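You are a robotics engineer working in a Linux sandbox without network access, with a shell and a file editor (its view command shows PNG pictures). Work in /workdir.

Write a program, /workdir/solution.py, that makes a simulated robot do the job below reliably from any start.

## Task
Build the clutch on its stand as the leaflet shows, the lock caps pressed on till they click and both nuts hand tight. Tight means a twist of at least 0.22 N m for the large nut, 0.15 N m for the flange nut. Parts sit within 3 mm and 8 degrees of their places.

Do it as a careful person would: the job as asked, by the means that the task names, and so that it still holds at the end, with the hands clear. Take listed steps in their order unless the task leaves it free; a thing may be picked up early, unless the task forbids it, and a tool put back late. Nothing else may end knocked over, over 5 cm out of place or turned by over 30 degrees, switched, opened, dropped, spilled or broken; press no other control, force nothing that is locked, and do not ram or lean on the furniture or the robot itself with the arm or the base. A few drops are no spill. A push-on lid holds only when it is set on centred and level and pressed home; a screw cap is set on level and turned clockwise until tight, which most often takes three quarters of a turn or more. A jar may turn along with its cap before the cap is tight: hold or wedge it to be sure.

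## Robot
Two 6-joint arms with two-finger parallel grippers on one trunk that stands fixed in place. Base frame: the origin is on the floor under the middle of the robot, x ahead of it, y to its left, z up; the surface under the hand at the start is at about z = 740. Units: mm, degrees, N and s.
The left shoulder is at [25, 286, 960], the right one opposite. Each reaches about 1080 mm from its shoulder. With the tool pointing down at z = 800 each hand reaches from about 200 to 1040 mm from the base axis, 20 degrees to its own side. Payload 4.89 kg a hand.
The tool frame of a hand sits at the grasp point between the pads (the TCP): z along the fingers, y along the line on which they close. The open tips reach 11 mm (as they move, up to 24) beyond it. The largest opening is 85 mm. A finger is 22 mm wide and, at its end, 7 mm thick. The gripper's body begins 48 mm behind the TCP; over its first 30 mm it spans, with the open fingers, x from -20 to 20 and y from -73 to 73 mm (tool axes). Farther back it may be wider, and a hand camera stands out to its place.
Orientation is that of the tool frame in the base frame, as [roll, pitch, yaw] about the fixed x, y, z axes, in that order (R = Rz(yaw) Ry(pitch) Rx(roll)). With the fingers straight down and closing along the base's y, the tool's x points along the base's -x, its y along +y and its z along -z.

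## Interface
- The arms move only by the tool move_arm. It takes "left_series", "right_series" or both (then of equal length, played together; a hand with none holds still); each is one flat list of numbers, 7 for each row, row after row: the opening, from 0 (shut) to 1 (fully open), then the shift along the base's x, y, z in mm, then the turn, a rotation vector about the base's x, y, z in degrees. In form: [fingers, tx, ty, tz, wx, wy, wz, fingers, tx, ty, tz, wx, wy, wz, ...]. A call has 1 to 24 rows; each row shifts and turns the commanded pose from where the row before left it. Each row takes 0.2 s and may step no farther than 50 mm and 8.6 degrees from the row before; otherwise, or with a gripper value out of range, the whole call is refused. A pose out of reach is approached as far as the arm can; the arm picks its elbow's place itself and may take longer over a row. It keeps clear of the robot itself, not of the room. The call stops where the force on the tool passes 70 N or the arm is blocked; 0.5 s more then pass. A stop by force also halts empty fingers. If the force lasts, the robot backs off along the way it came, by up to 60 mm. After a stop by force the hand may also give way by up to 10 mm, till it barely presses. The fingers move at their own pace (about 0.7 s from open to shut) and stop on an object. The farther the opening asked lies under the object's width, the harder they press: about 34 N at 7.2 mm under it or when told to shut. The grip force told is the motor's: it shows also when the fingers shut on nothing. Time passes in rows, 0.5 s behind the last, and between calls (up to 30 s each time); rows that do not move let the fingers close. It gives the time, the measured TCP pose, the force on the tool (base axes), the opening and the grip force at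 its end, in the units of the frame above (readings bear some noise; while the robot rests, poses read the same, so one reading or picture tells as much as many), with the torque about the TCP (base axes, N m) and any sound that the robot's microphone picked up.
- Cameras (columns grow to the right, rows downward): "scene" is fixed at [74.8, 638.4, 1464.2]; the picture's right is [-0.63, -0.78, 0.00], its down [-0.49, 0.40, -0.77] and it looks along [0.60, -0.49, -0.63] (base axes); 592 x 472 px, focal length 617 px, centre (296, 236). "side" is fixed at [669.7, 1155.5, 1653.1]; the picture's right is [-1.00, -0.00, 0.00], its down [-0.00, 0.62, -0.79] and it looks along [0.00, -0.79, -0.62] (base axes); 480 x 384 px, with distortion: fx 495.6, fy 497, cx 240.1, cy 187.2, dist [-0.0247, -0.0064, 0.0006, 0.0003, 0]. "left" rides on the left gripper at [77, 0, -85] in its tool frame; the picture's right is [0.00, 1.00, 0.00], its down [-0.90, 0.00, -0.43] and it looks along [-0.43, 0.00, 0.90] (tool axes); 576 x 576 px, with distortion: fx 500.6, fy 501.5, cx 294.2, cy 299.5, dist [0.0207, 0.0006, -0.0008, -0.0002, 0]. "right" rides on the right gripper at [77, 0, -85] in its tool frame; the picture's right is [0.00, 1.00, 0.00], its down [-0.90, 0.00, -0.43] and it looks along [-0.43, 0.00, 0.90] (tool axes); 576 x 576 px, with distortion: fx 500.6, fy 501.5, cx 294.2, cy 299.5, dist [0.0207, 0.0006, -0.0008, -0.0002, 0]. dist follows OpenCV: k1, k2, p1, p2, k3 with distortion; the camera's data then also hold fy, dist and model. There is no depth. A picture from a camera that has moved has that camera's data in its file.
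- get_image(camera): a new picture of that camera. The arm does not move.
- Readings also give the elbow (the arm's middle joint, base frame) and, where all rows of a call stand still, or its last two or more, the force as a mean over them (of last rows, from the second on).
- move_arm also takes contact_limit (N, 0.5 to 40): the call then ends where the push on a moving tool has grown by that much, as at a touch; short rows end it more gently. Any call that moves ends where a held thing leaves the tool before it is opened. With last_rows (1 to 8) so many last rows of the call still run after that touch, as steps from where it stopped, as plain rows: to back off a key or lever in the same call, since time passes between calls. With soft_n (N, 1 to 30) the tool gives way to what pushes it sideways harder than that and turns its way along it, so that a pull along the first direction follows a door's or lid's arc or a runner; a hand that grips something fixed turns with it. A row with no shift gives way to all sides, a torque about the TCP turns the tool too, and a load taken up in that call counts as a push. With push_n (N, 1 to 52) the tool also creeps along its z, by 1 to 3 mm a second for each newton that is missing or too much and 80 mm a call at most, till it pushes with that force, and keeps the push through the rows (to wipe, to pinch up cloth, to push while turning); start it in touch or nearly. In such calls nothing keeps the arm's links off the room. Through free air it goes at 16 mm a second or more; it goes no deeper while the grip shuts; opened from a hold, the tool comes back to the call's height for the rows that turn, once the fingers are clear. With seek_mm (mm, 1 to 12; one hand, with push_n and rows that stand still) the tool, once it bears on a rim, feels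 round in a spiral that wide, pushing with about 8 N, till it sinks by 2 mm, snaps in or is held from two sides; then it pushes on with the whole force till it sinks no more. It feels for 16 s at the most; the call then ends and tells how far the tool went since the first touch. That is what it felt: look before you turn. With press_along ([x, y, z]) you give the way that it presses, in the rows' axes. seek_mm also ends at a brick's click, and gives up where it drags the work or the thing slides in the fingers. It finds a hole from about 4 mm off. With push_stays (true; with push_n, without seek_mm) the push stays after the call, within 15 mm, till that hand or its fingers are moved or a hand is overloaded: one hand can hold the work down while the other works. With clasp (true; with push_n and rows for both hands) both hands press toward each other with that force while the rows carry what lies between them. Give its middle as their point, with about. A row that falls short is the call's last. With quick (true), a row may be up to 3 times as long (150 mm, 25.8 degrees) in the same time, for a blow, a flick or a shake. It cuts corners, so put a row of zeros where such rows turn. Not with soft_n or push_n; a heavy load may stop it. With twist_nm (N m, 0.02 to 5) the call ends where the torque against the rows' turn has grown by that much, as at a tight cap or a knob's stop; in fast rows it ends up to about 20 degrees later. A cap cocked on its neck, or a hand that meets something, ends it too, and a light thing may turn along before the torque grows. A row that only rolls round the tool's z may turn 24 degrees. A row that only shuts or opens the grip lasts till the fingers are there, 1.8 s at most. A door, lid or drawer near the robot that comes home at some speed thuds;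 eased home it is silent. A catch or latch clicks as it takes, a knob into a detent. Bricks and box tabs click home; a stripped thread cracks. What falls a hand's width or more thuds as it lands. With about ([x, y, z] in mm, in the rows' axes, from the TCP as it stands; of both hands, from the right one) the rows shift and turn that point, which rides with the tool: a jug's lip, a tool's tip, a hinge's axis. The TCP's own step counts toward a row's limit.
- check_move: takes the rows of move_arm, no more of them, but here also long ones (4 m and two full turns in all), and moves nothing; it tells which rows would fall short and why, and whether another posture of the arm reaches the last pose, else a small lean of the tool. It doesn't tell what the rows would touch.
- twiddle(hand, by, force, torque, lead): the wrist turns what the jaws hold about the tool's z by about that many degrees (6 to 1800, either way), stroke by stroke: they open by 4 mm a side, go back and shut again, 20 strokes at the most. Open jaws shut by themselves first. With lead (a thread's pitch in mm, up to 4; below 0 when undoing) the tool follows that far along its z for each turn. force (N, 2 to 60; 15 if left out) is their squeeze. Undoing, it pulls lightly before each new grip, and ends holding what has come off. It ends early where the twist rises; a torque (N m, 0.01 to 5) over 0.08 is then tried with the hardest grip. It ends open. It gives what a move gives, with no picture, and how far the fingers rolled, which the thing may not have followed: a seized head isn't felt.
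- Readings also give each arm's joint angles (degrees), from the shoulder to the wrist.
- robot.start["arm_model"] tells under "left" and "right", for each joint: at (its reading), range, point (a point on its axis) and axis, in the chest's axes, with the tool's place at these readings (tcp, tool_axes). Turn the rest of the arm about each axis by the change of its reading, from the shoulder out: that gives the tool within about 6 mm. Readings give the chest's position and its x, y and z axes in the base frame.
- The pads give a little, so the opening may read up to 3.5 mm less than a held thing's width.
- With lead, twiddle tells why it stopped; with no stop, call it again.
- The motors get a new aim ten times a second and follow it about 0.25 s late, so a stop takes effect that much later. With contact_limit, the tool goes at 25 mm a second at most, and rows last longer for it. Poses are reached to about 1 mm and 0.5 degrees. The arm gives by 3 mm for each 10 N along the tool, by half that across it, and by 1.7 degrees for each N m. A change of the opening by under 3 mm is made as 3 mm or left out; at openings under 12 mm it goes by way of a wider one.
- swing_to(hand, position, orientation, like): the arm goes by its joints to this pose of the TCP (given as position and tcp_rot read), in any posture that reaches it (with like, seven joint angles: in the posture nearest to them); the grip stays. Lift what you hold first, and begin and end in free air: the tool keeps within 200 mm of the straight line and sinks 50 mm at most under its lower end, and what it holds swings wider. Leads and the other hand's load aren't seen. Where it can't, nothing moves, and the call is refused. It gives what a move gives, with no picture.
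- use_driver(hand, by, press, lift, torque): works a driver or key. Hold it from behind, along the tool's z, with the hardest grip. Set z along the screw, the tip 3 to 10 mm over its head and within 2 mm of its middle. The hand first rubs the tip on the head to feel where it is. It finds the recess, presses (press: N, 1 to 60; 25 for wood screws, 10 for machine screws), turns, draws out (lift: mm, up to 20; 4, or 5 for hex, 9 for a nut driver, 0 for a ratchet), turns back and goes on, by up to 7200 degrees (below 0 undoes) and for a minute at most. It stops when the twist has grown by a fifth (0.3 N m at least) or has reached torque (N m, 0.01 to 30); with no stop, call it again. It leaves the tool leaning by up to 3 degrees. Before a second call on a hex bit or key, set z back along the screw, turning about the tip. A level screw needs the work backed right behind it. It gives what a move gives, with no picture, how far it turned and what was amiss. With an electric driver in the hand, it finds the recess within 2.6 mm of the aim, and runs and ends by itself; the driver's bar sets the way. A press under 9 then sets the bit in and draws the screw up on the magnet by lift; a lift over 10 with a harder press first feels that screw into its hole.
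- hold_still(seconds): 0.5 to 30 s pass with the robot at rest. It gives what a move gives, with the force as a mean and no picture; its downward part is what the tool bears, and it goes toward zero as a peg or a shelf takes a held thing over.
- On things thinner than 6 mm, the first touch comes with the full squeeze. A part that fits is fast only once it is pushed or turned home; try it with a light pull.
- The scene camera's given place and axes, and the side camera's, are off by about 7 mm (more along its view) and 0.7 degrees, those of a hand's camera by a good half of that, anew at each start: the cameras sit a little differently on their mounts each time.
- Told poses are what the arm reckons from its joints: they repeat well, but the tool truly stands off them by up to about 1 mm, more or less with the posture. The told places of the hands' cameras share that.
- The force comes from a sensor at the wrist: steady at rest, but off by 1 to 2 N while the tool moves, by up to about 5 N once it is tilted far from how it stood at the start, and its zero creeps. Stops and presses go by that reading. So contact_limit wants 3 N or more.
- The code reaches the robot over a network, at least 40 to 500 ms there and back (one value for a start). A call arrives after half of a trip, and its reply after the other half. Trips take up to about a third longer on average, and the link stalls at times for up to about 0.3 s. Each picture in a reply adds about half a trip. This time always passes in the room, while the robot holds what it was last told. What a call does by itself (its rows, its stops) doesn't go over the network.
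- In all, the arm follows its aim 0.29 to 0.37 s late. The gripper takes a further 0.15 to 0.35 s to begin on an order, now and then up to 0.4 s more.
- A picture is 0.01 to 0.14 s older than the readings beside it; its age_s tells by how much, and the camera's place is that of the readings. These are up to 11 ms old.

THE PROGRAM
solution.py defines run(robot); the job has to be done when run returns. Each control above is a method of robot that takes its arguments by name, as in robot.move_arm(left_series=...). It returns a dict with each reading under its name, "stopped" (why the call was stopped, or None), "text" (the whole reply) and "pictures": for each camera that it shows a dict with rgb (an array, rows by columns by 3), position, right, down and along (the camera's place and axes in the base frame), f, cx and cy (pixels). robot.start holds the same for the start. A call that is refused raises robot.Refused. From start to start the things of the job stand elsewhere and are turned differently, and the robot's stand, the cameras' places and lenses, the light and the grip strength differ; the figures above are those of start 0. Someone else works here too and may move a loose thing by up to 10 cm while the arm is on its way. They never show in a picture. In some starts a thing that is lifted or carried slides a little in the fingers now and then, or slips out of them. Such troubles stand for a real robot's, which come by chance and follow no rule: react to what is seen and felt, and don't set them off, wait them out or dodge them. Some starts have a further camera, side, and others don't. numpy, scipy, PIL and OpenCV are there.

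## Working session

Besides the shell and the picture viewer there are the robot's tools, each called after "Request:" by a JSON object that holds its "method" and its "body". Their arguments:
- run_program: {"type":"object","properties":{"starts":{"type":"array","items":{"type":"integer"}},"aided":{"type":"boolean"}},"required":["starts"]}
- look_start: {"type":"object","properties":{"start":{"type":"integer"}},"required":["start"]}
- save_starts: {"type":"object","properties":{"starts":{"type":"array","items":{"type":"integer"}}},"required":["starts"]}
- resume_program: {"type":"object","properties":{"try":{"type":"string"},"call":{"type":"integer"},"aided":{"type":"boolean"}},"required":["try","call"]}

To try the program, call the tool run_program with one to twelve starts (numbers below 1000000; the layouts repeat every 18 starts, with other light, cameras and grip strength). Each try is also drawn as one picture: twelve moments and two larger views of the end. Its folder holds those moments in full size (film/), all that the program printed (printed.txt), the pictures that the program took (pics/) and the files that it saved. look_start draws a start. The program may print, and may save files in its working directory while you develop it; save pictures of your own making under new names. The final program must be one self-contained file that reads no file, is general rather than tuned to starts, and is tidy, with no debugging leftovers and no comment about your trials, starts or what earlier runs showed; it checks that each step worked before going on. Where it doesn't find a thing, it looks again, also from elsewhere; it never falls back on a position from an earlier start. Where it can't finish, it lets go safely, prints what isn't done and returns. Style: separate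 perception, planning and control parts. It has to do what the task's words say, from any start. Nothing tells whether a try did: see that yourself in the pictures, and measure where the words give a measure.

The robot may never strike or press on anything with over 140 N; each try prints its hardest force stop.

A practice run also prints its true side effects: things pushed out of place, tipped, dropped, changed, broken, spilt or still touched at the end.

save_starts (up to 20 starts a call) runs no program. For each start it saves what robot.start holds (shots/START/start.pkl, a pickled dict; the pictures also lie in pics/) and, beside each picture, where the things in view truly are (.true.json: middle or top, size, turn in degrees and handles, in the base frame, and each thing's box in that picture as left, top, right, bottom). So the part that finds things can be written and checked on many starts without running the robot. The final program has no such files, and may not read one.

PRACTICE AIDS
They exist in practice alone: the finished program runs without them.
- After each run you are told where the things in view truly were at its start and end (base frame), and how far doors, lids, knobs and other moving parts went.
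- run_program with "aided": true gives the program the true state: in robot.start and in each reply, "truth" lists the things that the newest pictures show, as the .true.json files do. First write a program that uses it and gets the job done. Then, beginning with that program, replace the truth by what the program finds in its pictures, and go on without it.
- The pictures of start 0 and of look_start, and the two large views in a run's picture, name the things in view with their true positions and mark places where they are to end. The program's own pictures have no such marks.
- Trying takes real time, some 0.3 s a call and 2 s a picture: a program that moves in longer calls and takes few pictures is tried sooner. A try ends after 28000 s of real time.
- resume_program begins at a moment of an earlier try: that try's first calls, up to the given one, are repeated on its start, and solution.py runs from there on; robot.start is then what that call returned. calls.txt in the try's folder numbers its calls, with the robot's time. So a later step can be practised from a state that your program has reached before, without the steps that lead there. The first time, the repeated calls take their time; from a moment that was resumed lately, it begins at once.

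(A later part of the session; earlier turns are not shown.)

```bash
cd /workdir/src; cat 00_head.py 10_geometry.py 20_shapes.py
```

```text
"""Builds the centrifugal clutch on its stand in the order of the leaflet.

Parts of this file: geometry, models of the parts, perception, planning, control, and the job.
Lengths are in mm, angles in degrees, forces in N.
"""
from contextlib import suppress
from dataclasses import dataclass, field
from functools import cache, cached_property
from itertools import chain, combinations, islice, product

import cv2
import numpy as np
from scipy import ndimage
from scipy.optimize import least_squares, linprog
from scipy.spatial.transform import Rotation
# ======================================================================================
# Geometry
# ======================================================================================

X, Y, Z = np.eye(3)


def length(v):
    return np.linalg.norm(v, axis=-1)


def unit(v):
    v = np.asarray(v, float)
    return v / np.maximum(length(v)[..., None], 1e-9)


def dot(a, b):
    return np.sum(a * b, axis=-1)


def turn(vector):
    """The rotation matrix of a rotation vector."""
    return cv2.Rodrigues(np.radians(np.asarray(vector, float)))[0]


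def turn_vector(matrix):
    return Rotation.from_matrix(matrix).as_rotvec(degrees=True)


def swing(a, b):
    """The shortest rotation vector that takes direction a to direction b."""
    axis = np.cross(a, b)
    return unit(axis) * np.degrees(np.arctan2(length(axis), dot(a, b)))


def polar(radius, angle, z=0.0):
    angle = np.radians(angle)
    return np.stack(np.broadcast_arrays(radius * np.cos(angle), radius * np.sin(angle), z), -1)


def bearing(v):
    return np.degrees(np.arctan2(v[1], v[0]))


def wrap(angle, period=360.0):
    return (angle + period / 2) % period - period / 2


def flat(v):
    return np.asarray(v, float) * (1, 1, 0)


def grid(low, high, step, z=0.0):
    """Points a step apart over a level rectangle."""
    x, y = np.meshgrid(np.arange(low[0], high[0], step), np.arange(low[1], high[1], step), indexing="ij")
    return np.stack([x.ravel(), y.ravel(), np.full(x.size, z)], 1)


def inside(outline, points):
    """How far each point lies inside the outline, seen from above; below 0 if it lies outside."""
    corners = np.array(outline[:, :2], np.float32)
    return np.array([cv2.pointPolygonTest(corners, (float(x), float(y)), True) for x, y, _ in points])


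def hull(points):
    return points[cv2.convexHull(np.array(points[:, :2], np.float32), returnPoints=False).ravel()]


class Pose:
    """A place p and an orientation R; `pose @ x` maps points or another pose."""

    def __init__(self, p=(0, 0, 0), R=None):
        self.p = np.array(p, float)
        self.R = np.eye(3) if R is None else R

    def __matmul__(self, other):
        if isinstance(other, Pose):
            return Pose(self @ other.p, self.R @ other.R)
        return np.asarray(other, float) @ self.R.T + self.p

    def inverse(self):
        return Pose(-self.p @ self.R, self.R.T)

    def local(self, points):
        return (points - self.p) @ self.R

    def moved(self, shift):
        return Pose(self.p + shift, self.R)

    def turned(self, vector, about):
        R = turn(vector)
        return Pose(about + R @ (self.p - about), R @ self.R)

    @property
    def axis(self):
        return self.R[:, 2]

    @property
    def yaw(self):
        return bearing(turn(swing(self.axis, Z)) @ self.R[:, 0])

    @property
    def tilt(self):
        return np.degrees(np.arccos(np.clip(self.R[2, 2], -1, 1)))


def upright(p, yaw=0.0):
    return Pose(p, turn(Z * yaw))
# ======================================================================================
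# Models: shapes with edges to look for and a body that hides and hinders
# ======================================================================================

class Shape:
    """A rigid body, built up of turned and extruded pieces."""

    def __init__(self, spacing=1.0, cell=0.25):
        self.spacing, self.cell = spacing, cell
        self._creases = []      # point, tangent, normals of the two faces, hollow, weight
        self._tubes = []        # point on the axis, tangent, radius, weight
        self._fills = []        # functions that give the lowest and highest z over x, y
        self._bores = []
        self._skin = []

    def _angles(self, radius):
        count = int(np.clip(2 * np.pi * radius / self.spacing, 12, 120))
        return np.arange(count) * 360 / count

    def _along(self, a, b, spacing=None):
        count = max(1, round(length(b - a) / (spacing or self.spacing)))
        return a + (b - a) * ((np.arange(count) + 0.5) / count)[:, None]

    def _crease(self, points, tangent, one, other, hollow=False, weight=1.0):
        columns = np.broadcast_arrays(points, tangent, one, other)
        self._creases.append(np.hstack([*columns, np.tile([hollow, weight], (len(points), 1))]))

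    def _tube(self, points, tangent, radius, weight=1.0):
        columns = np.broadcast_arrays(points, tangent)
        self._tubes.append(np.hstack([*columns, np.tile([radius, weight], (len(points), 1))]))

    def lathe(self, profile, at=(0, 0, 0)):
        """Adds a turned piece: corners (r, z, weight of that edge), outward, up and inward."""
        at, profile = np.array(at, float), np.array(profile, float)
        corners = profile[:, :2]
        ahead = np.roll(corners, -1, 0)
        for k, (r, z, weight) in enumerate(profile):
            into, out = unit(corners[k] - corners[k - 1]), unit(ahead[k] - corners[k])
            angles = self._angles(r)
            if weight > 0:
                self._crease(at + polar(r, angles, z), polar(1, angles + 90),
                             polar(into[1], angles, -into[0]), polar(out[1], angles, -out[0]),
                             into[0] * out[1] < into[1] * out[0], weight)
            if out[1] > 0.999 and ahead[k, 1] - z > 2.5:
                self._tube(self._along(at + Z * z, at + Z * ahead[k, 1]), Z, r)
            for ring_r, ring_z in [corners[k], *self._along(corners[k], ahead[k], 3.0)]:
                self._skin.append(at + polar(ring_r, self._angles(ring_r), ring_z))

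        def fill(x, y):
            r = np.hypot(x - at[0], y - at[1])
            low, high = np.full(r.shape, np.inf), np.full(r.shape, -np.inf)
            for (r0, z0), (r1, z1) in zip(corners, ahead):
                if r0 != r1:
                    over = (r >= min(r0, r1)) & (r <= max(r0, r1))
                    z = at[2] + z0 + (r[over] - r0) * (z1 - z0) / (r1 - r0)
                    low[over], high[over] = np.minimum(low[over], z), np.maximum(high[over], z)
            return low, high

        self._fills.append(fill)
        return self

    def prism(self, outline, low, high, foot=0.5):
        """Adds a piece with upright sides over an anticlockwise outline."""
        outline = flat(outline)
        for before, a, b in zip(np.roll(outline, 1, 0), outline, np.roll(outline, -1, 0)):
            points, tangent = self._along(a, b), unit(b - a)
            side, last_side = np.cross(tangent, Z), np.cross(unit(a - before), Z)
            self._crease(points + Z * high, tangent, side, Z)
            self._crease(points + Z * low, tangent, side, -Z, weight=foot)
            if side @ last_side < 0.7:
                self._crease(self._along(a + Z * low, a + Z * high), Z, side, last_side, weight=foot)
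            for z in np.linspace(low, high, 2 + int((high - low) / 4)):
                self._skin.append(np.vstack([a, points]) + Z * z)
        face = grid(outline.min(0), outline.max(0), max(3.0, self.spacing))
        self._skin.append(face[inside(outline, face) > 0] + Z * high)

        def fill(x, y):
            mask = np.zeros(x.shape, np.uint8)
            cells = (outline[:, 1::-1] - (y[0, 0], x[0, 0])) / self.cell
            cv2.fillPoly(mask, [np.round(cells).astype(np.int32)], 1)
            return np.where(mask, low, np.inf), np.where(mask, high, -np.inf)

        self._fills.append(fill)
        return self

    def bore(self, at, radius, low, high, weight=1.0, foot=0.3):
        """Drills a hole through all pieces."""
        angles = self._angles(radius)
        for z, face, share in ((high, Z, 1.0), (low, -Z, foot)):
            self._crease(flat(at) + polar(radius, angles, z), polar(1, angles + 90),
                         polar(-1, angles), face, weight=weight * share)
        self._bores.append((at[0], at[1], radius))
        return self

    def wire(self, path, radius, weight=1.0):
        """Adds a round rod along a level path."""
        pieces = [(self._along(a, b), unit(b - a)) for a, b in zip(path[:-1], path[1:])]
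        for points, tangent in pieces:
            self._tube(points, tangent, radius, weight)
            self._skin += [points + turn(tangent * a) @ Z * radius for a in range(0, 360, 30)]

        def fill(x, y):
            gap = np.full(x.shape, np.inf)
            for a, b in zip(path[:-1], path[1:]):
                tx, ty, _ = unit(b - a)
                run, off = (x - a[0]) * tx + (y - a[1]) * ty, (y - a[1]) * tx - (x - a[0]) * ty
                beside = (run > -self.cell) & (run < length(b - a) + self.cell)
                gap = np.where(beside, np.minimum(gap, abs(off)), gap)
            half = np.where(gap < radius, np.sqrt(np.maximum(radius ** 2 - gap ** 2, 0)), -np.inf)
            return path[0][2] - half, path[0][2] + half

        self._fills.append(fill)
        return self

    @cached_property
    def creases(self):
        rows = np.vstack(self._creases + [np.zeros((0, 14))])
        return rows[rows[:, 13] > 0]

    @cached_property
    def tubes(self):
        return np.vstack(self._tubes + [np.zeros((0, 8))])

    @cached_property
    def skin(self):
        """Points spread over the surface."""
        return np.unique(np.round(np.vstack(self._skin), 2), axis=0)

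    @cached_property
    def box(self):
        return np.array([self.skin.min(0), self.skin.max(0)])

    @cached_property
    def centre(self):
        return self.box.mean(0)

    @cached_property
    def radius(self):
        return length(self.skin - self.centre).max()

    @cached_property
    def _spans(self):
        """The lowest and highest z of the slightly shrunken body over a grid."""
        x, y = np.meshgrid(*(np.arange(a - 1, b + 1, self.cell) for a, b in self.box.T[:2]),
                           indexing="ij")
        low, high = np.full(x.shape, np.inf, np.float32), np.full(x.shape, -np.inf, np.float32)
        for fill in self._fills:
            piece_low, piece_high = fill(x, y)
            low[:], high[:] = np.minimum(low, piece_low), np.maximum(high, piece_high)
        for at_x, at_y, radius in self._bores:
            high[np.hypot(x - at_x, y - at_y) < radius] = -np.inf
        return ndimage.maximum_filter(low, 3) + 0.2, ndimage.minimum_filter(high, 3) - 0.2

    def span(self, points):
        """The lowest and highest z of the body over each point."""
        low, high = self._spans
        cells = np.round((points[..., :2] - self.box[0, :2] + 1) / self.cell).astype(int)
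        i, j = (np.clip(cells[..., k], 0, low.shape[k] - 1) for k in (0, 1))
        return low[i, j], high[i, j]

    def contains(self, points):
        low, high = self.span(points)
        return (points[..., 2] > low) & (points[..., 2] < high)

    @cached_property
    def core(self):
        """Points spread through the inside."""
        points = np.random.default_rng(0).uniform(*self.box, (2000, 3))
        return points[self.contains(points)][:400]

    def hides(self, points, eye):
        """Which of the points the body hides from the eye."""
        rays = unit(eye - points)
        walls = (self.box[:, None] - points) / np.where(abs(rays) < 1e-9, 1e-9, rays)
        enter, leave = np.maximum(walls.min(0).max(1), 0.4), walls.max(0).min(1)
        hidden = enter < leave
        if hidden.any():
            steps = enter[hidden, None] + (leave - enter)[hidden, None] * np.linspace(0, 1, 32) ** 1.5
            way = points[hidden, None] + rays[hidden, None] * steps[..., None]
            hidden[hidden] = self.contains(way).any(1)
        return hidden

    def edges(self, eye):
        """Points, tangents and weights of the edges that show from the eye."""
        creases, tubes = self.creases, self.tubes
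        sight = unit(eye - creases[:, :3])
        one, other = dot(sight, creases[:, 6:9]) > 0.03, dot(sight, creases[:, 9:12]) > 0.03
        creases = creases[np.where(creases[:, 12] > 0, one & other, one | other)]
        toward = eye - tubes[:, :3]
        toward -= tubes[:, 3:6] * dot(toward, tubes[:, 3:6])[:, None]
        aslant = length(toward) > tubes[:, 6] + 0.12 * length(eye - tubes[:, :3])
        tubes, toward = tubes[aslant], toward[aslant]
        sine = tubes[:, 6:7] / length(toward)[:, None]
        middle = tubes[:, :3] + unit(toward) * sine * tubes[:, 6:7]
        aside = np.cross(tubes[:, 3:6], unit(toward)) * np.sqrt(1 - sine ** 2) * tubes[:, 6:7]
        points = np.vstack([creases[:, :3], middle + aside, middle - aside])
        tangents = np.vstack([creases[:, 3:6], tubes[:, 3:6], tubes[:, 3:6]])
        weights = np.concatenate([creases[:, 13], tubes[:, 7], tubes[:, 7]])
        weights = weights * length(np.cross(tangents, unit(eye - points)))
        shown = ~self.hides(points, eye)
        return points[shown], tangents[shown], weights[shown]


class Group(Shape):
    """Bodies that move as one."""

    def __init__(self, members):
        super().__init__()
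        self.members = list(members)
        self._skin = [member.skin for member in members]

    def hides(self, points, eye):
        return np.any([member.hides(points, eye) for member in self.members], 0)

    def edges(self, eye):
        found = []
        for member in self.members:
            points, tangents, weights = member.shape.edges(member.pose.local(eye))
            found.append((member.pose @ points, tangents @ member.pose.R.T, weights))
        points, tangents, weights = (np.concatenate(column) for column in zip(*found))
        shown = ~self.hides(points, eye)
        return points[shown], tangents[shown], weights[shown]


@dataclass
class Grip:
    """Where a part may be held between the pads."""
    at: np.ndarray      # midway between the faces that the pads hold
    across: np.ndarray  # the direction in which the fingers close
    width: float
    depth: float = 4.5  # how far the tips should reach beyond `at`
    least: float = 2.0  # and how far they must
    play: float = 8.0   # how far `at` may lie off the middle of the pads
    cost: float = 0.0


@dataclass(eq=False)
class Kind:
    name: str
    shape: Shape
    colour: str = ""
    count: int = 1
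    period: int = 360           # of its symmetry about z; 0 if it is round
    reversible: bool = False    # the same either way up
    rests: tuple = (0,)         # turns about x in which it may lie
    grips: tuple = ()
    squeeze: float = 10.0       # how far under its width the fingers are told to close


@dataclass(eq=False)
class Body:
    """A thing of some kind at a pose. `score` tells how well pictures bore it out, `weight` on how many edges."""
    kind: Kind
    pose: Pose
    score: float = 0.0
    weight: float = np.inf

    @property
    def evidence(self):
        return (self.score - 0.4) * self.weight

    @property
    def shape(self):
        return self.kind.shape

    @property
    def centre(self):
        return self.pose @ self.shape.centre

    @cached_property
    def skin(self):
        return self.pose @ self.shape.skin

    def at(self, pose):
        return Body(self.kind, pose, self.score, self.weight)

    def moved(self, shift):
        return self.at(self.pose.moved(shift))

    def turned(self, vector):
        return self.at(self.pose.turned(vector, self.centre))

    def tidied(self):
        """The same body, described the right way up and, if it is round, with its y level."""
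        R = self.pose.R @ turn(X * 180) if self.kind.reversible and self.pose.tilt > 90 else self.pose.R
        if self.kind.period == 0:
            R = turn(Z * bearing(R[:, 2])) @ turn(Y * Pose(R=R).tilt)
        return self.at(centred(self.kind, self.centre, R).pose)

    def contains(self, points):
        return self.shape.contains(self.pose.local(points))

    def hides(self, points, eye):
        return self.shape.hides(self.pose.local(points), self.pose.local(eye))

    def near(self, other, gap=0.0):
        return length(self.centre - other.centre) < self.shape.radius + other.shape.radius + gap

    def is_among(self, others):
        return any(other.kind is self.kind and length(other.centre - self.centre) < 8 for other in others)

    def clashes(self, other):
        """Whether the two claim much the same space."""
        return self.near(other) and any(a.contains(b.pose @ b.shape.core).mean() > 0.25
                                        for a, b in ((self, other), (other, self)))

    def covers(self, other):
        """Whether the other would catch on this body if it were lifted."""
        points = self.skin + polar(1.2, np.arange(0, 360, 90))[:, None]
        overlaps = [other.contains(points - Z * lift).sum() for lift in range(0, 22, 3) if self.near(other)]
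        return bool(overlaps) and max(overlaps) > 2 * overlaps[0] + 5


def centred(kind, centre, R):
    return Body(kind, Pose(centre, R) @ Pose(-kind.shape.centre))
```

```bash
cd /workdir/src; cat 22_parts.py 24_steps.py
```

```text
# ======================================================================================
# Models: the parts of the clutch, each upright with its underside at z = 0
# ======================================================================================

THIRDS = (0, 120, 240)
PIVOT_CIRCLE, PIVOT_ANGLE = 43.5, 43.0
DAMPER_CIRCLE = 43.1
SHOE_ANGLE = 82.5
POST_CIRCLE, POST_ANGLE = 31.6, 23.45
SPRING_EYE = 18.8   # from the middle of the spring


def tube_profile(inner, outer, height):
    return [(inner, 0, 0.2), (outer, 0, 0.3), (outer, height, 1.3), (inner, height, 1.3)]


def hexagon(across_flats):
    return polar(across_flats / np.sqrt(3), np.arange(0, 360, 60))


def sector(inner, outer, first, last):
    angles = np.linspace(first, last, 1 + round((last - first) / 4))
    return np.vstack([polar(outer, angles), polar(inner, angles[::-1])])


def stand_shape():
    return Shape(2.0).lathe([
        (0, 0, 0), (75, 0, 0.3), (75, 17, 1), (71, 21, 0.5), (24, 21, 0.5), (24, 34, 1), (13.5, 34, 0.3),
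        (13.5, 46.5, 0), (12.75, 47.3, 0.5), (6, 47.3, 0.3), (6, 92.3, 0), (4.8, 93.5, 1), (0, 93.5, 0)])


def plate_shape():
    shape = Shape(1.5).lathe([(14, 0, 0.3), (54, 0, 0.5), (54, 2.7, 0), (53.7, 3, 1), (14.75, 3, 0.5), (14, 2.3, 0)])
    for third in THIRDS:
        shape.lathe([(0, 0, 0), (4.5, 0, 0.5), (4.5, 15.7, 0.5), (3, 15.7, 0), (3, 24.5, 0), (2.3, 25.2, 0.5),
                     (0, 25.2, 0)], polar(PIVOT_CIRCLE, PIVOT_ANGLE + third, 3))
        shape.lathe([(0, 0, 0), (2.5, 0, 0.5), (2.5, 11, 0.5), (2, 11.5, 0), (0, 11.5, 0)],
                    polar(DAMPER_CIRCLE, third, 3))
    return shape


def shoe_shape():
    shape = Shape(1.5).prism(sector(26, 52, -52, 52), 0, 16)
    shape.prism(sector(52, 55, -20, 50), 1, 15)
    shape.bore(polar(PIVOT_CIRCLE, PIVOT_ANGLE - SHOE_ANGLE), 4.95, 0, 16, weight=2, foot=0)
    shape.bore(polar(DAMPER_CIRCLE, 120 - SHOE_ANGLE), 6.55, 0, 16, weight=2, foot=0)
    for angle in (-POST_ANGLE, POST_ANGLE):
        shape.lathe([(0, 0, 0), (3.6, 0, 0.3), (3.6, 4.4, 0.7), (1.8, 4.4, 0), (1.8, 9, 0), (0.9, 10.2, 0),
                     (0, 10.2, 0)], polar(POST_CIRCLE, angle, 16))
    return shape


def spring_shape():
    """Lies along x, with its axis at z = 0."""
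    shape = Shape(1.0).wire(np.array([-12.5 * X, 12.5 * X]), 4.5)
    for end in (-1, 1):
        shape.wire(end * (SPRING_EYE * X + polar(3.5, np.linspace(-165, 165, 23))), 0.7)
    return shape


def ring_shape():
    shape = Shape(1.5).lathe([(37.2, 0, 0.5), (52.5, 0, 0.7), (52.5, 10, 1), (51, 10, 0.2), (51, 2, 0), (37.2, 2, 1)])
    for third in THIRDS:
        shape.bore(polar(PIVOT_CIRCLE, third), 3.75, 0, 2, weight=2, foot=0.7)
    return shape


def drum_shape():
    shape = Shape(2.0).lathe([(6.4, 31, 0), (56, 31, 0), (57, 0, 0), (58.9, 0, 0.5), (58.9, 31, 0), (58.15, 33.1, 1),
                              (13, 34, 0.2), (13, 44.5, 2), (7.1, 44.5, 1), (6.4, 43.7, 1)])
    for angle in range(0, 360, 60):
        shape.bore(polar(34, angle), 6.8, 31, 33.7, weight=0.7, foot=0)
    return shape


def flange_nut_shape():
    shape = Shape().lathe([(0, 0, 0), (12, 0, 0.5), (12, 2, 0.7), (0, 2, 0)])
    return shape.prism(hexagon(18.8), 2, 13, foot=0.2).bore((0, 0, 0), 6.4, 0, 13)


def damper_shape():
    return Shape().lathe([(2.65, 0.8, 0.7), (3.35, 0, 0.4), (5, 0, 0.4), (6, 1, 1), (6, 11, 1), (5, 12, 0.4),
                          (3.35, 12, 0.4), (2.65, 11.2, 0.7)])


def cap_shape():
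    return Shape().lathe([(3.3, 0, 1.5), (6, 0, 1), (6, 7.2, 0), (5.6, 8, 1.1), (0, 8, 0), (0, 7, 0), (3.3, 7, 0)])


def board_shape(pegs):
    shape = Shape(4.0, 0.5).prism(BOARD_CORNERS, 0, 8.6)
    for _, x, y, *steps in pegs:
        profile = [(0, 0, 0)]
        for radius, top in steps:
            profile += [(radius, profile[-1][1], 0.3), (radius, top, 0.5)]
        shape.lathe(profile + [(0, profile[-1][1], 0)], (x, y, 8.8))
    return shape


def finger_shape():
    """Its tip is at z = 0, its pad at y = 0; a margin is included."""
    shape = Shape(3.0)
    for half, thick, low, high in ((12, 8, -6, 1), (12, 15, -38, -4), (20, 36, -80, -36)):
        shape.prism(np.array([(-half, -0.3, 0), (half, -0.3, 0), (half, thick, 0), (-half, thick, 0)]), low, high)
    return shape


def grips_around(z, width, depth, least, bearings=range(0, 180, 15)):
    return [Grip(Z * z, polar(1, across), width, depth, least) for across in bearings]


def grip_by_ends(height):
    return [Grip(Z * height / 2, Z, height, least=-3.2, play=9, cost=2)]


def grips_by_brim(width, height):
    """Makeshifts for a round part that stands in a narrow place."""
    return [Grip(Z * z, polar(1, across), width, 1.5, 0, play=10.5, cost=8)
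            for z in (2.8, height - 2.8) for across in range(0, 180, 15)]


def grip_by_eyes(skew):
    along, aside, _ = polar(SPRING_EYE, abs(skew))
    return Grip(Z * 0, polar(1, skew), 8.4 + 2 * along, 3.5, 2, play=9.1 - aside, cost=abs(skew) / 6)


FLATS = (30, 90, 150)
BOARD_HALF = np.array([155.0, 139.5, 0])
BOARD_CORNERS = np.array([(-1, -1, 0), (1, -1, 0), (1, 1, 0), (-1, 1, 0)]) * BOARD_HALF
LABEL_MIDDLE, LABEL_HALF = np.array([-149.0, 0, 9]), np.array([4.0, 55, 10])

STAND = Kind("stand", stand_shape(), "blue", period=0)
PLATE = Kind("drive plate", plate_shape(), "yellow", period=120,
             grips=[Grip(polar(PIVOT_CIRCLE, PIVOT_ANGLE + third, 11), polar(1, PIVOT_ANGLE + third), 9, 6, 3, 0)
                    for third in THIRDS])
LARGE_NUT = Kind("large nut", Shape(1.5).prism(hexagon(38.8), 0, 10).bore((0, 0, 0), 14.4, 0, 10), "grey",
                 period=60, reversible=True, grips=grips_around(5, 38.8, 2.5, -1, FLATS))
DAMPER = Kind("damper", damper_shape(), "red", 3, period=0, reversible=True, rests=(0, 90),
              grips=grips_around(6, 12, 3, -1) + grip_by_ends(12), squeeze=5)
SHOE = Kind("shoe", shoe_shape(), "grey", 3, grips=[Grip(polar(39.3, 0, 8), X, 31.4, -2.5, -4, 0)])
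SPRING = Kind("spring", spring_shape(), "yellow", 3, period=180, reversible=True, rests=(0, 60), squeeze=4.5,
              grips=[Grip(Z * 0, Y, 9, 3.5, 2, 15, cost=1)] + [grip_by_eyes(skew) for skew in range(-16, 17, 4)])
RING = Kind("retaining ring", ring_shape(), "grey", period=120,
            grips=[Grip(polar(51, angle, 5), polar(1, angle), 2.5, 1.5, -1, 0, abs(wrap(angle - 60, 120)) / 20)
                   for third in THIRDS for angle in (third + 35, third + 60, third + 85)])
CAP = Kind("lock cap", cap_shape(), "grey", 3, period=0, rests=(0, 90, 180),
           grips=grips_around(4, 12, 0.3, -0.6) + grip_by_ends(8) + grips_by_brim(12, 8), squeeze=4.3)
SPACER = Kind("spacer", Shape().lathe(tube_profile(6.3, 10, 14)), "yellow", period=0, reversible=True,
              rests=(0, 90), grips=grips_around(7, 20, 2, -3) + grip_by_ends(14))
DRUM = Kind("drum", drum_shape(), "grey", period=60, grips=grips_around(39, 26, 3.5, 1.5))
WASHER = Kind("washer", Shape().lathe(tube_profile(6.3, 13, 3)), "grey", period=0, reversible=True,
              grips=grips_around(1.5, 26, 3, 0.2), squeeze=4.5)
FLANGE_NUT = Kind("flange nut", flange_nut_shape(), "yellow", period=60, rests=(0, 100, 180),
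                  grips=grips_around(7.5, 18.8, 3.5, -1.5, FLATS) + grip_by_ends(13))
PARTS = (DRUM, PLATE, RING, SHOE, LARGE_NUT, SPRING, FLANGE_NUT, WASHER, SPACER, DAMPER, CAP)

# The pegs of each board: the part that belongs there, x, y, and the radius and top of each step.
PEGS = {"drum parts board": [(PLATE, 82, -72, (20, 14), (13, 17.5)), (LARGE_NUT, -25, -40, (13, 4)),
                             (SPACER, -25, -105, (5, 4)), (FLANGE_NUT, -100, -105, (5, 4)),
                             (WASHER, -100, -40, (8, 11), (5, 13.5))],
        "shoe parts board": [peg for y in (-80, 5, 90) for peg in (
            (DAMPER, -5.5, y, (2.2, 3)), (CAP, -112.5, y, (2.8, 2)),
            (SPRING, -60, y - SPRING_EYE, (3.6, 9), (1.8, 13)), (SPRING, -60, y + SPRING_EYE, (3.6, 9), (1.8, 13)))]}
BOARDS = [Kind(name, board_shape(pegs), "wood") for name, pegs in PEGS.items()]
FINGER = Kind("finger", finger_shape())
FULL_OPENING = 85.0
TIP_GIVE = 0.3  # of the shut fingers under a light push


def home_of(kind):
    """The board on or near which a part is laid out: the parts that come in threes belong to the shoes."""
    return BOARDS[kind.count == 3]


def quarters(board):
    return board.pose @ (0.55 * BOARD_CORNERS)


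def tip_reach(width):
    """How far the finger tips reach beyond the TCP at an opening."""
    return np.sqrt(57.5 ** 2 - (width / 2 - 5.7) ** 2) - 33.0


def finger_bodies(tool, width):
    return [Body(FINGER, tool @ upright((0, 0, 0), yaw) @ Pose((0, width / 2, tip_reach(width))))
            for yaw in (0, 180)]
# ======================================================================================
# Models: the steps of the leaflet
# ======================================================================================

@dataclass(eq=False)
class Step:
    """A part and its seat. Heights count from that seat."""
    kind: Kind
    host: Kind                  # the seat is given from the foot of this one's axis
    seat: Pose
    lead: float                 # the height at which the part meets its pin or shaft
    slack: float                # the height from which it may be let go
    thread: float = 0.0         # the height from which it is screwed down
    torque: float = 0.0         # in N m, to which it is tightened
    press: np.ndarray = None    # where the part may be pressed home
    click: bool = False         # whether it has to be
    rolls: tuple = (0,)         # turns about its x with which it may go on

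    def misfit(self, part, seat):
        """How far any point of the part is from its place."""
        yaw, period = part.pose.yaw - seat.yaw, part.kind.period
        if self.host is PLATE and period:
            yaw -= wrap(yaw, period)
        return length(part.skin - seat @ upright((0, 0, 0), yaw) @ part.shape.skin).max()


STEPS = [
    Step(PLATE, STAND, Pose(Z * 34.2), 59.5, 8),
    Step(LARGE_NUT, STAND, Pose(Z * 37.3), 56.5, 11.5, thread=8.3, torque=0.33),
    *(Step(DAMPER, PLATE, Pose(polar(DAMPER_CIRCLE, third, 37.3)), 11.5, 6, press=Z * 12) for third in THIRDS),
    *(Step(SHOE, PLATE, upright(Z * 37.4, SHOE_ANGLE + third), 25.2, 11, press=polar(43, 0, 16)) for third in THIRDS),
    *(Step(SPRING, PLATE, upright(polar(25.4, SHOE_ANGLE + 60 + third, 58.7), SHOE_ANGLE + 150 + third), 5.5, 3,
           rolls=(0, -10, 10)) for third in THIRDS),
    Step(RING, PLATE, upright(Z * 54.2, PIVOT_ANGLE), 8.3, 4.5),
    *(Step(CAP, PLATE, Pose(polar(PIVOT_CIRCLE, PIVOT_ANGLE + third, 56.5)), 6.0, 5.1, press=Z * 8, click=True)
      for third in THIRDS),
    Step(SPACER, STAND, Pose(Z * 47.5), 46, 25),
    Step(DRUM, STAND, upright(Z * 35.7, 37), 28, 6),
    Step(WASHER, STAND, Pose(Z * 80.8), 12.7, 6),
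    Step(FLANGE_NUT, STAND, Pose(Z * 84.0), 9.5, 10.5, thread=8.0, torque=0.24),
]
```

```bash
cd /workdir/src; cat 30_vision.py
```

```text
# ======================================================================================
# Perception: pictures, and the fit of a shape's edges to them
# ======================================================================================

# Logarithms of red and blue over green: of the bench's mat, roughly, and of other things against the mat.
MAT_TINT = np.array([-0.27, -0.16])
TINTS = {"mat": (0, 0), "wood": (0.43, -0.16), "grey": (0.28, 0.12), "yellow": (0.39, -0.39), "red": (1.05, 0.05),
         "blue": (-0.02, 0.43)}


class View:
    """A picture with its camera's lens and pose; `mount` corrects the pose that was told."""

    def __init__(self, picture, told, mount, fingers=(), mat=MAT_TINT):
        self.rgb = np.asarray(picture["rgb"], np.uint8)
        self.focal = np.array([picture["f"], picture.get("fy", picture["f"])], float)
        self.middle = np.array([picture["cx"], picture["cy"]], float)
        self.distortion = np.array(picture.get("dist", np.zeros(5)), float)
        self.told, self.pose, self.fingers, self.mat = told, told @ mount, list(fingers), mat

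    def project(self, points):
        local = self.pose.local(points)
        x, y = (np.clip(local[..., k] / np.maximum(local[..., 2], 1.0), -2, 2) for k in (0, 1))
        k1, k2, p1, p2, _ = self.distortion
        r2 = x * x + y * y
        gain = 1 + k1 * r2 + k2 * r2 * r2 + 2 * p1 * y + 2 * p2 * x
        return np.stack([x * gain + p2 * r2, y * gain + p1 * r2], -1) * self.focal + self.middle

    def rays(self, pixels):
        ideal = (np.asarray(pixels, float) - self.middle) / self.focal
        xy = cv2.undistortPoints(ideal.reshape(-1, 1, 2), np.eye(3), self.distortion).reshape(ideal.shape)
        return unit(np.concatenate([xy, np.ones_like(xy[..., :1])], -1) @ self.pose.R.T)

    def on_level(self, pixels, z):
        rays = self.rays(pixels)
        return self.pose.p + rays * (z - self.pose.p[2]) / np.minimum(rays[..., 2:], -0.05)

    def scale(self, point):
        """Pixels for each mm at a point."""
        return self.focal[0] / max(self.pose.local(point)[2], 1.0)

    def shows(self, points, others=(), border=4):
        """Which of the points lie in the picture, hidden neither by the fingers nor by the others."""
        pixels = self.project(points)
        shown = np.all((pixels > border) & (pixels < np.array(self.rgb.shape[1::-1]) - 1 - border), -1)
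        for body in [*self.fingers, *others]:
            if shown.any():
                shown[shown] = ~body.hides(points[shown], self.pose.p)
        return shown

    @cached_property
    def tints(self):
        logs = np.log(cv2.GaussianBlur(self.rgb.astype(np.float32), (0, 0), 0.8) + 2)
        return logs[..., ::2] - logs[..., 1:2]

    @cached_property
    def colours(self):
        """For each named colour the mask of the pixels that come nearest to it."""
        nearest = np.argmin([length(self.tints - np.float32(self.mat + tint)) for tint in TINTS.values()], 0)
        return {name: np.uint8(nearest == k) for k, name in enumerate(TINTS)}

    def mat_tint(self):
        """The tint that the mat has in this camera."""
        tints, mat = self.tints[::4, ::4].reshape(-1, 2), self.mat
        for spread in (0.25, 0.15, 0.1):
            mat = np.median(np.vstack([mat, tints[length(tints - mat) < spread]]), 0)
        return mat

    def coloured(self, points, colour):
        return sample(self.colours[colour], self.project(points)[None], cv2.INTER_NEAREST)[0]

    @cached_property
    def slopes(self):
        smooth = cv2.GaussianBlur(self.rgb.astype(np.float32), (0, 0), 0.7)
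        return cv2.Scharr(smooth, -1, 1, 0) / 32, cv2.Scharr(smooth, -1, 0, 1) / 32

    @cached_property
    def grain(self):
        """The slope that an edge must have to stand out."""
        gx, gy = self.slopes
        return 1.5 + 1.5 * float(np.median(np.sqrt(dot(gx, gx) + dot(gy, gy))[::4, ::4]))

    @cached_property
    def directions(self):
        """For each pixel the doubled angle of its slope, as a complex number that is 1 long on an edge."""
        gx, gy = self.slopes
        xx, yy, xy = dot(gx, gx), dot(gy, gy), dot(gx, gy)
        return ((xx - yy + 2j * xy) / (xx + yy + self.grain ** 2)).astype(np.complex64)


def sample(image, pixels, mode=cv2.INTER_LINEAR):
    pixels = pixels.astype(np.float32)
    return cv2.remap(image, pixels[..., 0], pixels[..., 1], mode, borderMode=cv2.BORDER_REPLICATE)


class Outline:
    """The edges of a body that should show in a view."""

    def __init__(self, view, body, others=()):
        points, tangents, weights = body.shape.edges(body.pose.local(view.pose.p))
        shown = view.shows(body.pose @ points, others)
        self.view, self.others, self.whole = view, others, weights.sum()
        self.points, self.tangents, self.weights = points[shown], tangents[shown], weights[shown]

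    def drawn(self, pose):
        """Pixels of the edge points, and the normals of the edges there."""
        pixels = self.view.project(pose @ self.points)
        ahead = self.view.project(pose @ (self.points + 0.1 * self.tangents)) - pixels
        return pixels, unit(ahead[:, ::-1] * (1, -1))

    def match(self, pose, reach):
        """For each edge point the offset in pixels to the likeliest edge in the picture, and its clarity."""
        pixels, normals = self.drawn(pose)
        steps = np.arange(-np.ceil(reach) - 0.5, np.ceil(reach) + 0.6, 0.5)
        line = pixels[:, None] + normals[:, None] * steps[:, None]
        gx, gy = (sample(slope, line, cv2.INTER_CUBIC) for slope in self.view.slopes)
        nx, ny = normals[:, 0, None, None], normals[:, 1, None, None]
        across, along = length(gx * nx + gy * ny), length(gx * ny - gy * nx)
        clarity = (across ** 2 / (across ** 2 + 3 * along ** 2 + self.view.grain ** 2))[:, 1:-1]
        before, here, after = across[:, :-2], across[:, 1:-1], across[:, 2:]
        clarity = clarity * ((here >= before) & (here > after))
        best = np.argmax(clarity * here ** 0.3 * np.exp(-0.7 * (steps[1:-1] / reach) ** 2), 1)
        before, here, after, clarity = (a[np.arange(len(best)), best] for a in (before, here, after, clarity))
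        offsets = steps[1 + best] + np.clip(0.25 * (after - before) / np.maximum(2 * here - before - after, 1e-6),
                                            -0.25, 0.25)
        return pixels + normals * offsets[:, None], offsets, clarity

    def planes(self, pose, reach):
        """Normals of the planes through the camera and the matched edges, in pixels for each mm, with weights."""
        found, _, clarity = self.match(pose, reach)
        normals = unit(np.cross(self.tangents @ pose.R.T, self.view.rays(found)))
        gains = self.view.focal[0] / length(pose @ self.points - self.view.pose.p)
        return normals * gains[:, None], self.weights * clarity ** 2

    def support(self, pose):
        """The weight of the edges that the picture bears out."""
        _, offsets, clarity = self.match(pose, 2.0)
        slack = 0.6 + 0.2 * self.view.scale(pose @ self.points[0])
        return self.weights @ (clarity * np.exp(-0.5 * (offsets / slack) ** 2))


def outlines_of(body, views, others=()):
    others = [other for other in others if other.near(body, 30)]
    outlines = [Outline(view, body, others) for view in views]
    return [o for o in outlines if len(o.points) >= 8 and o.weights.sum() > 0.12 * o.whole]


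def judged(body, outlines):
    """The body with its score, from 0 to 1: how much of what should show of it does show, in its colour."""
    if not outlines:
        return Body(body.kind, body.pose)
    borne, whole = sum(o.support(body.pose) for o in outlines), 3.0 + sum(o.weights.sum() for o in outlines)
    if body.kind.colour:
        core = body.pose @ body.shape.core
        shown = [(o.view, core[o.view.shows(core, o.others)]) for o in outlines]
        hits = [view.coloured(points, body.kind.colour) for view, points in shown if len(points)]
        borne *= min(1.0, 2 * np.concatenate([[1], *hits]).mean())
    return Body(body.kind, body.pose, borne / whole, whole)


@dataclass
class Belief:
    """A pose with its spread along and about three axes, from which a fit may depart at a cost."""
    pose: Pose
    shift: tuple = (30, 30, 30)
    twist: tuple = (30, 30, 30)
    axes: np.ndarray = field(default_factory=lambda: np.eye(3))

    def rows(self, pose, centre):
        gain = np.kron(np.eye(2), self.axes.T) / np.array([*self.shift, *self.twist], float)[:, None]
        return gain, gain @ np.r_[pose @ centre - self.pose @ centre, turn_vector(pose.R @ self.pose.R.T)]


def fit(body, views, others=(), belief=None, reaches=(6, 4, 2.5, 1.5)):
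    """Moves the body till its edges lie on those in the views."""
    pose, centre = body.pose, body.shape.centre
    belief = belief or Belief(pose)
    outlines, drawn = outlines_of(body, views, others), pose
    for reach in reaches:
        if not outlines:
            break
        normals, weights = (np.concatenate(a) for a in zip(*(o.planes(pose, reach) for o in outlines)))
        points = np.vstack([o.points for o in outlines])
        eyes = np.vstack([np.tile(o.view.pose.p, (len(o.points), 1)) for o in outlines])
        for softness in (0.8, 0.5, 0.35, 0.35):
            placed, pivot = pose @ points, pose @ centre
            misses = dot(normals, placed - eyes)
            slopes = np.hstack([normals, np.radians(np.cross(placed - pivot, normals))])
            weighted = slopes.T * (0.5 * weights / (1 + (misses / (softness * reach)) ** 2))
            gain, departure = belief.rows(pose, centre)
            step = -np.linalg.solve(weighted @ slopes + gain.T @ gain, weighted @ misses + gain.T @ departure)
            pose = pose.turned(step[3:], pivot).moved(step[:3])
        if length(pose @ centre - drawn @ centre) + length(turn_vector(pose.R @ drawn.R.T)) / 2 > 1:
            outlines, drawn = outlines_of(body.at(pose), views, others), pose
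    return judged(body.at(pose), outlines)


def slide(body, view, span, others=()):
    """Shifts the body on its level, by up to span, to where its edges agree best with one view."""
    outline = Outline(view, body, others)
    if len(outline.points) < 8:
        return Body(body.kind, body.pose, 0.0)
    pixels, normals = outline.drawn(body.pose)
    thin = slice(None, None, 1 + len(pixels) // 250)
    pixels, normals, weights = np.round(pixels[thin]).astype(int), normals[thin], outline.weights[thin]
    reach = int(np.ceil(span * view.scale(body.centre)))
    field_ = np.pad(view.directions, reach)
    total = np.zeros((2 * reach + 1,) * 2, np.complex64)
    for (u, v), factor in zip(pixels, (weights * (normals[:, 0] - 1j * normals[:, 1]) ** 2).astype(np.complex64)):
        total += factor * field_[v:v + 2 * reach + 1, u:u + 2 * reach + 1]
    v, u = np.unravel_index(np.argmax(total.real), total.shape)
    goal = view.on_level(view.project(body.centre) + (u - reach, v - reach), body.centre[2])
    return Body(body.kind, body.pose.moved(goal - body.centre), total.real[v, u] / (3.0 + weights.sum()))


def calibrate(views, stand, level=None):
    """Finds the correction of a hand camera's pose, and the stand's place, from views of it and maybe its level."""
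    matches = []
    for view in views:
        near = slide(stand, view, 14)
        alone = fit(near, [view], belief=Belief(near.pose, (8, 8, 8), (1, 1, 1)), reaches=(12, 8, 5, 3, 2, 1.5))
        if alone.score > 0.3:
            outline = Outline(view, alone)
            normals, weights = outline.planes(alone.pose, 1.5)
            matches.append((view.told, outline.points, normals @ view.pose.R * np.sqrt(weights)[:, None]))
    if len(matches) < 4:
        return None

    def misses(x):
        mount = Pose(x[:3], turn(x[3:6]))
        rows = [dot(normals, (told @ mount).local(points + x[6:])) for told, points, normals in matches]
        return np.concatenate(rows + [x[:3] / 8, x[3:6], [100 * (x[8] - level) if level else 0]])

    x = np.r_[np.zeros(6), stand.pose.p]
    x = least_squares(misses, x).x
    x = least_squares(misses, x, loss="soft_l1", f_scale=0.5).x
    return Pose(x[:3], turn(x[3:6])), Body(STAND, Pose(x[6:]))


def told_pose(picture):
    axes = np.stack([picture["right"], picture["down"], picture["along"]], 1)
    return Pose(picture["position"], Rotation.from_matrix(axes).as_matrix())
```

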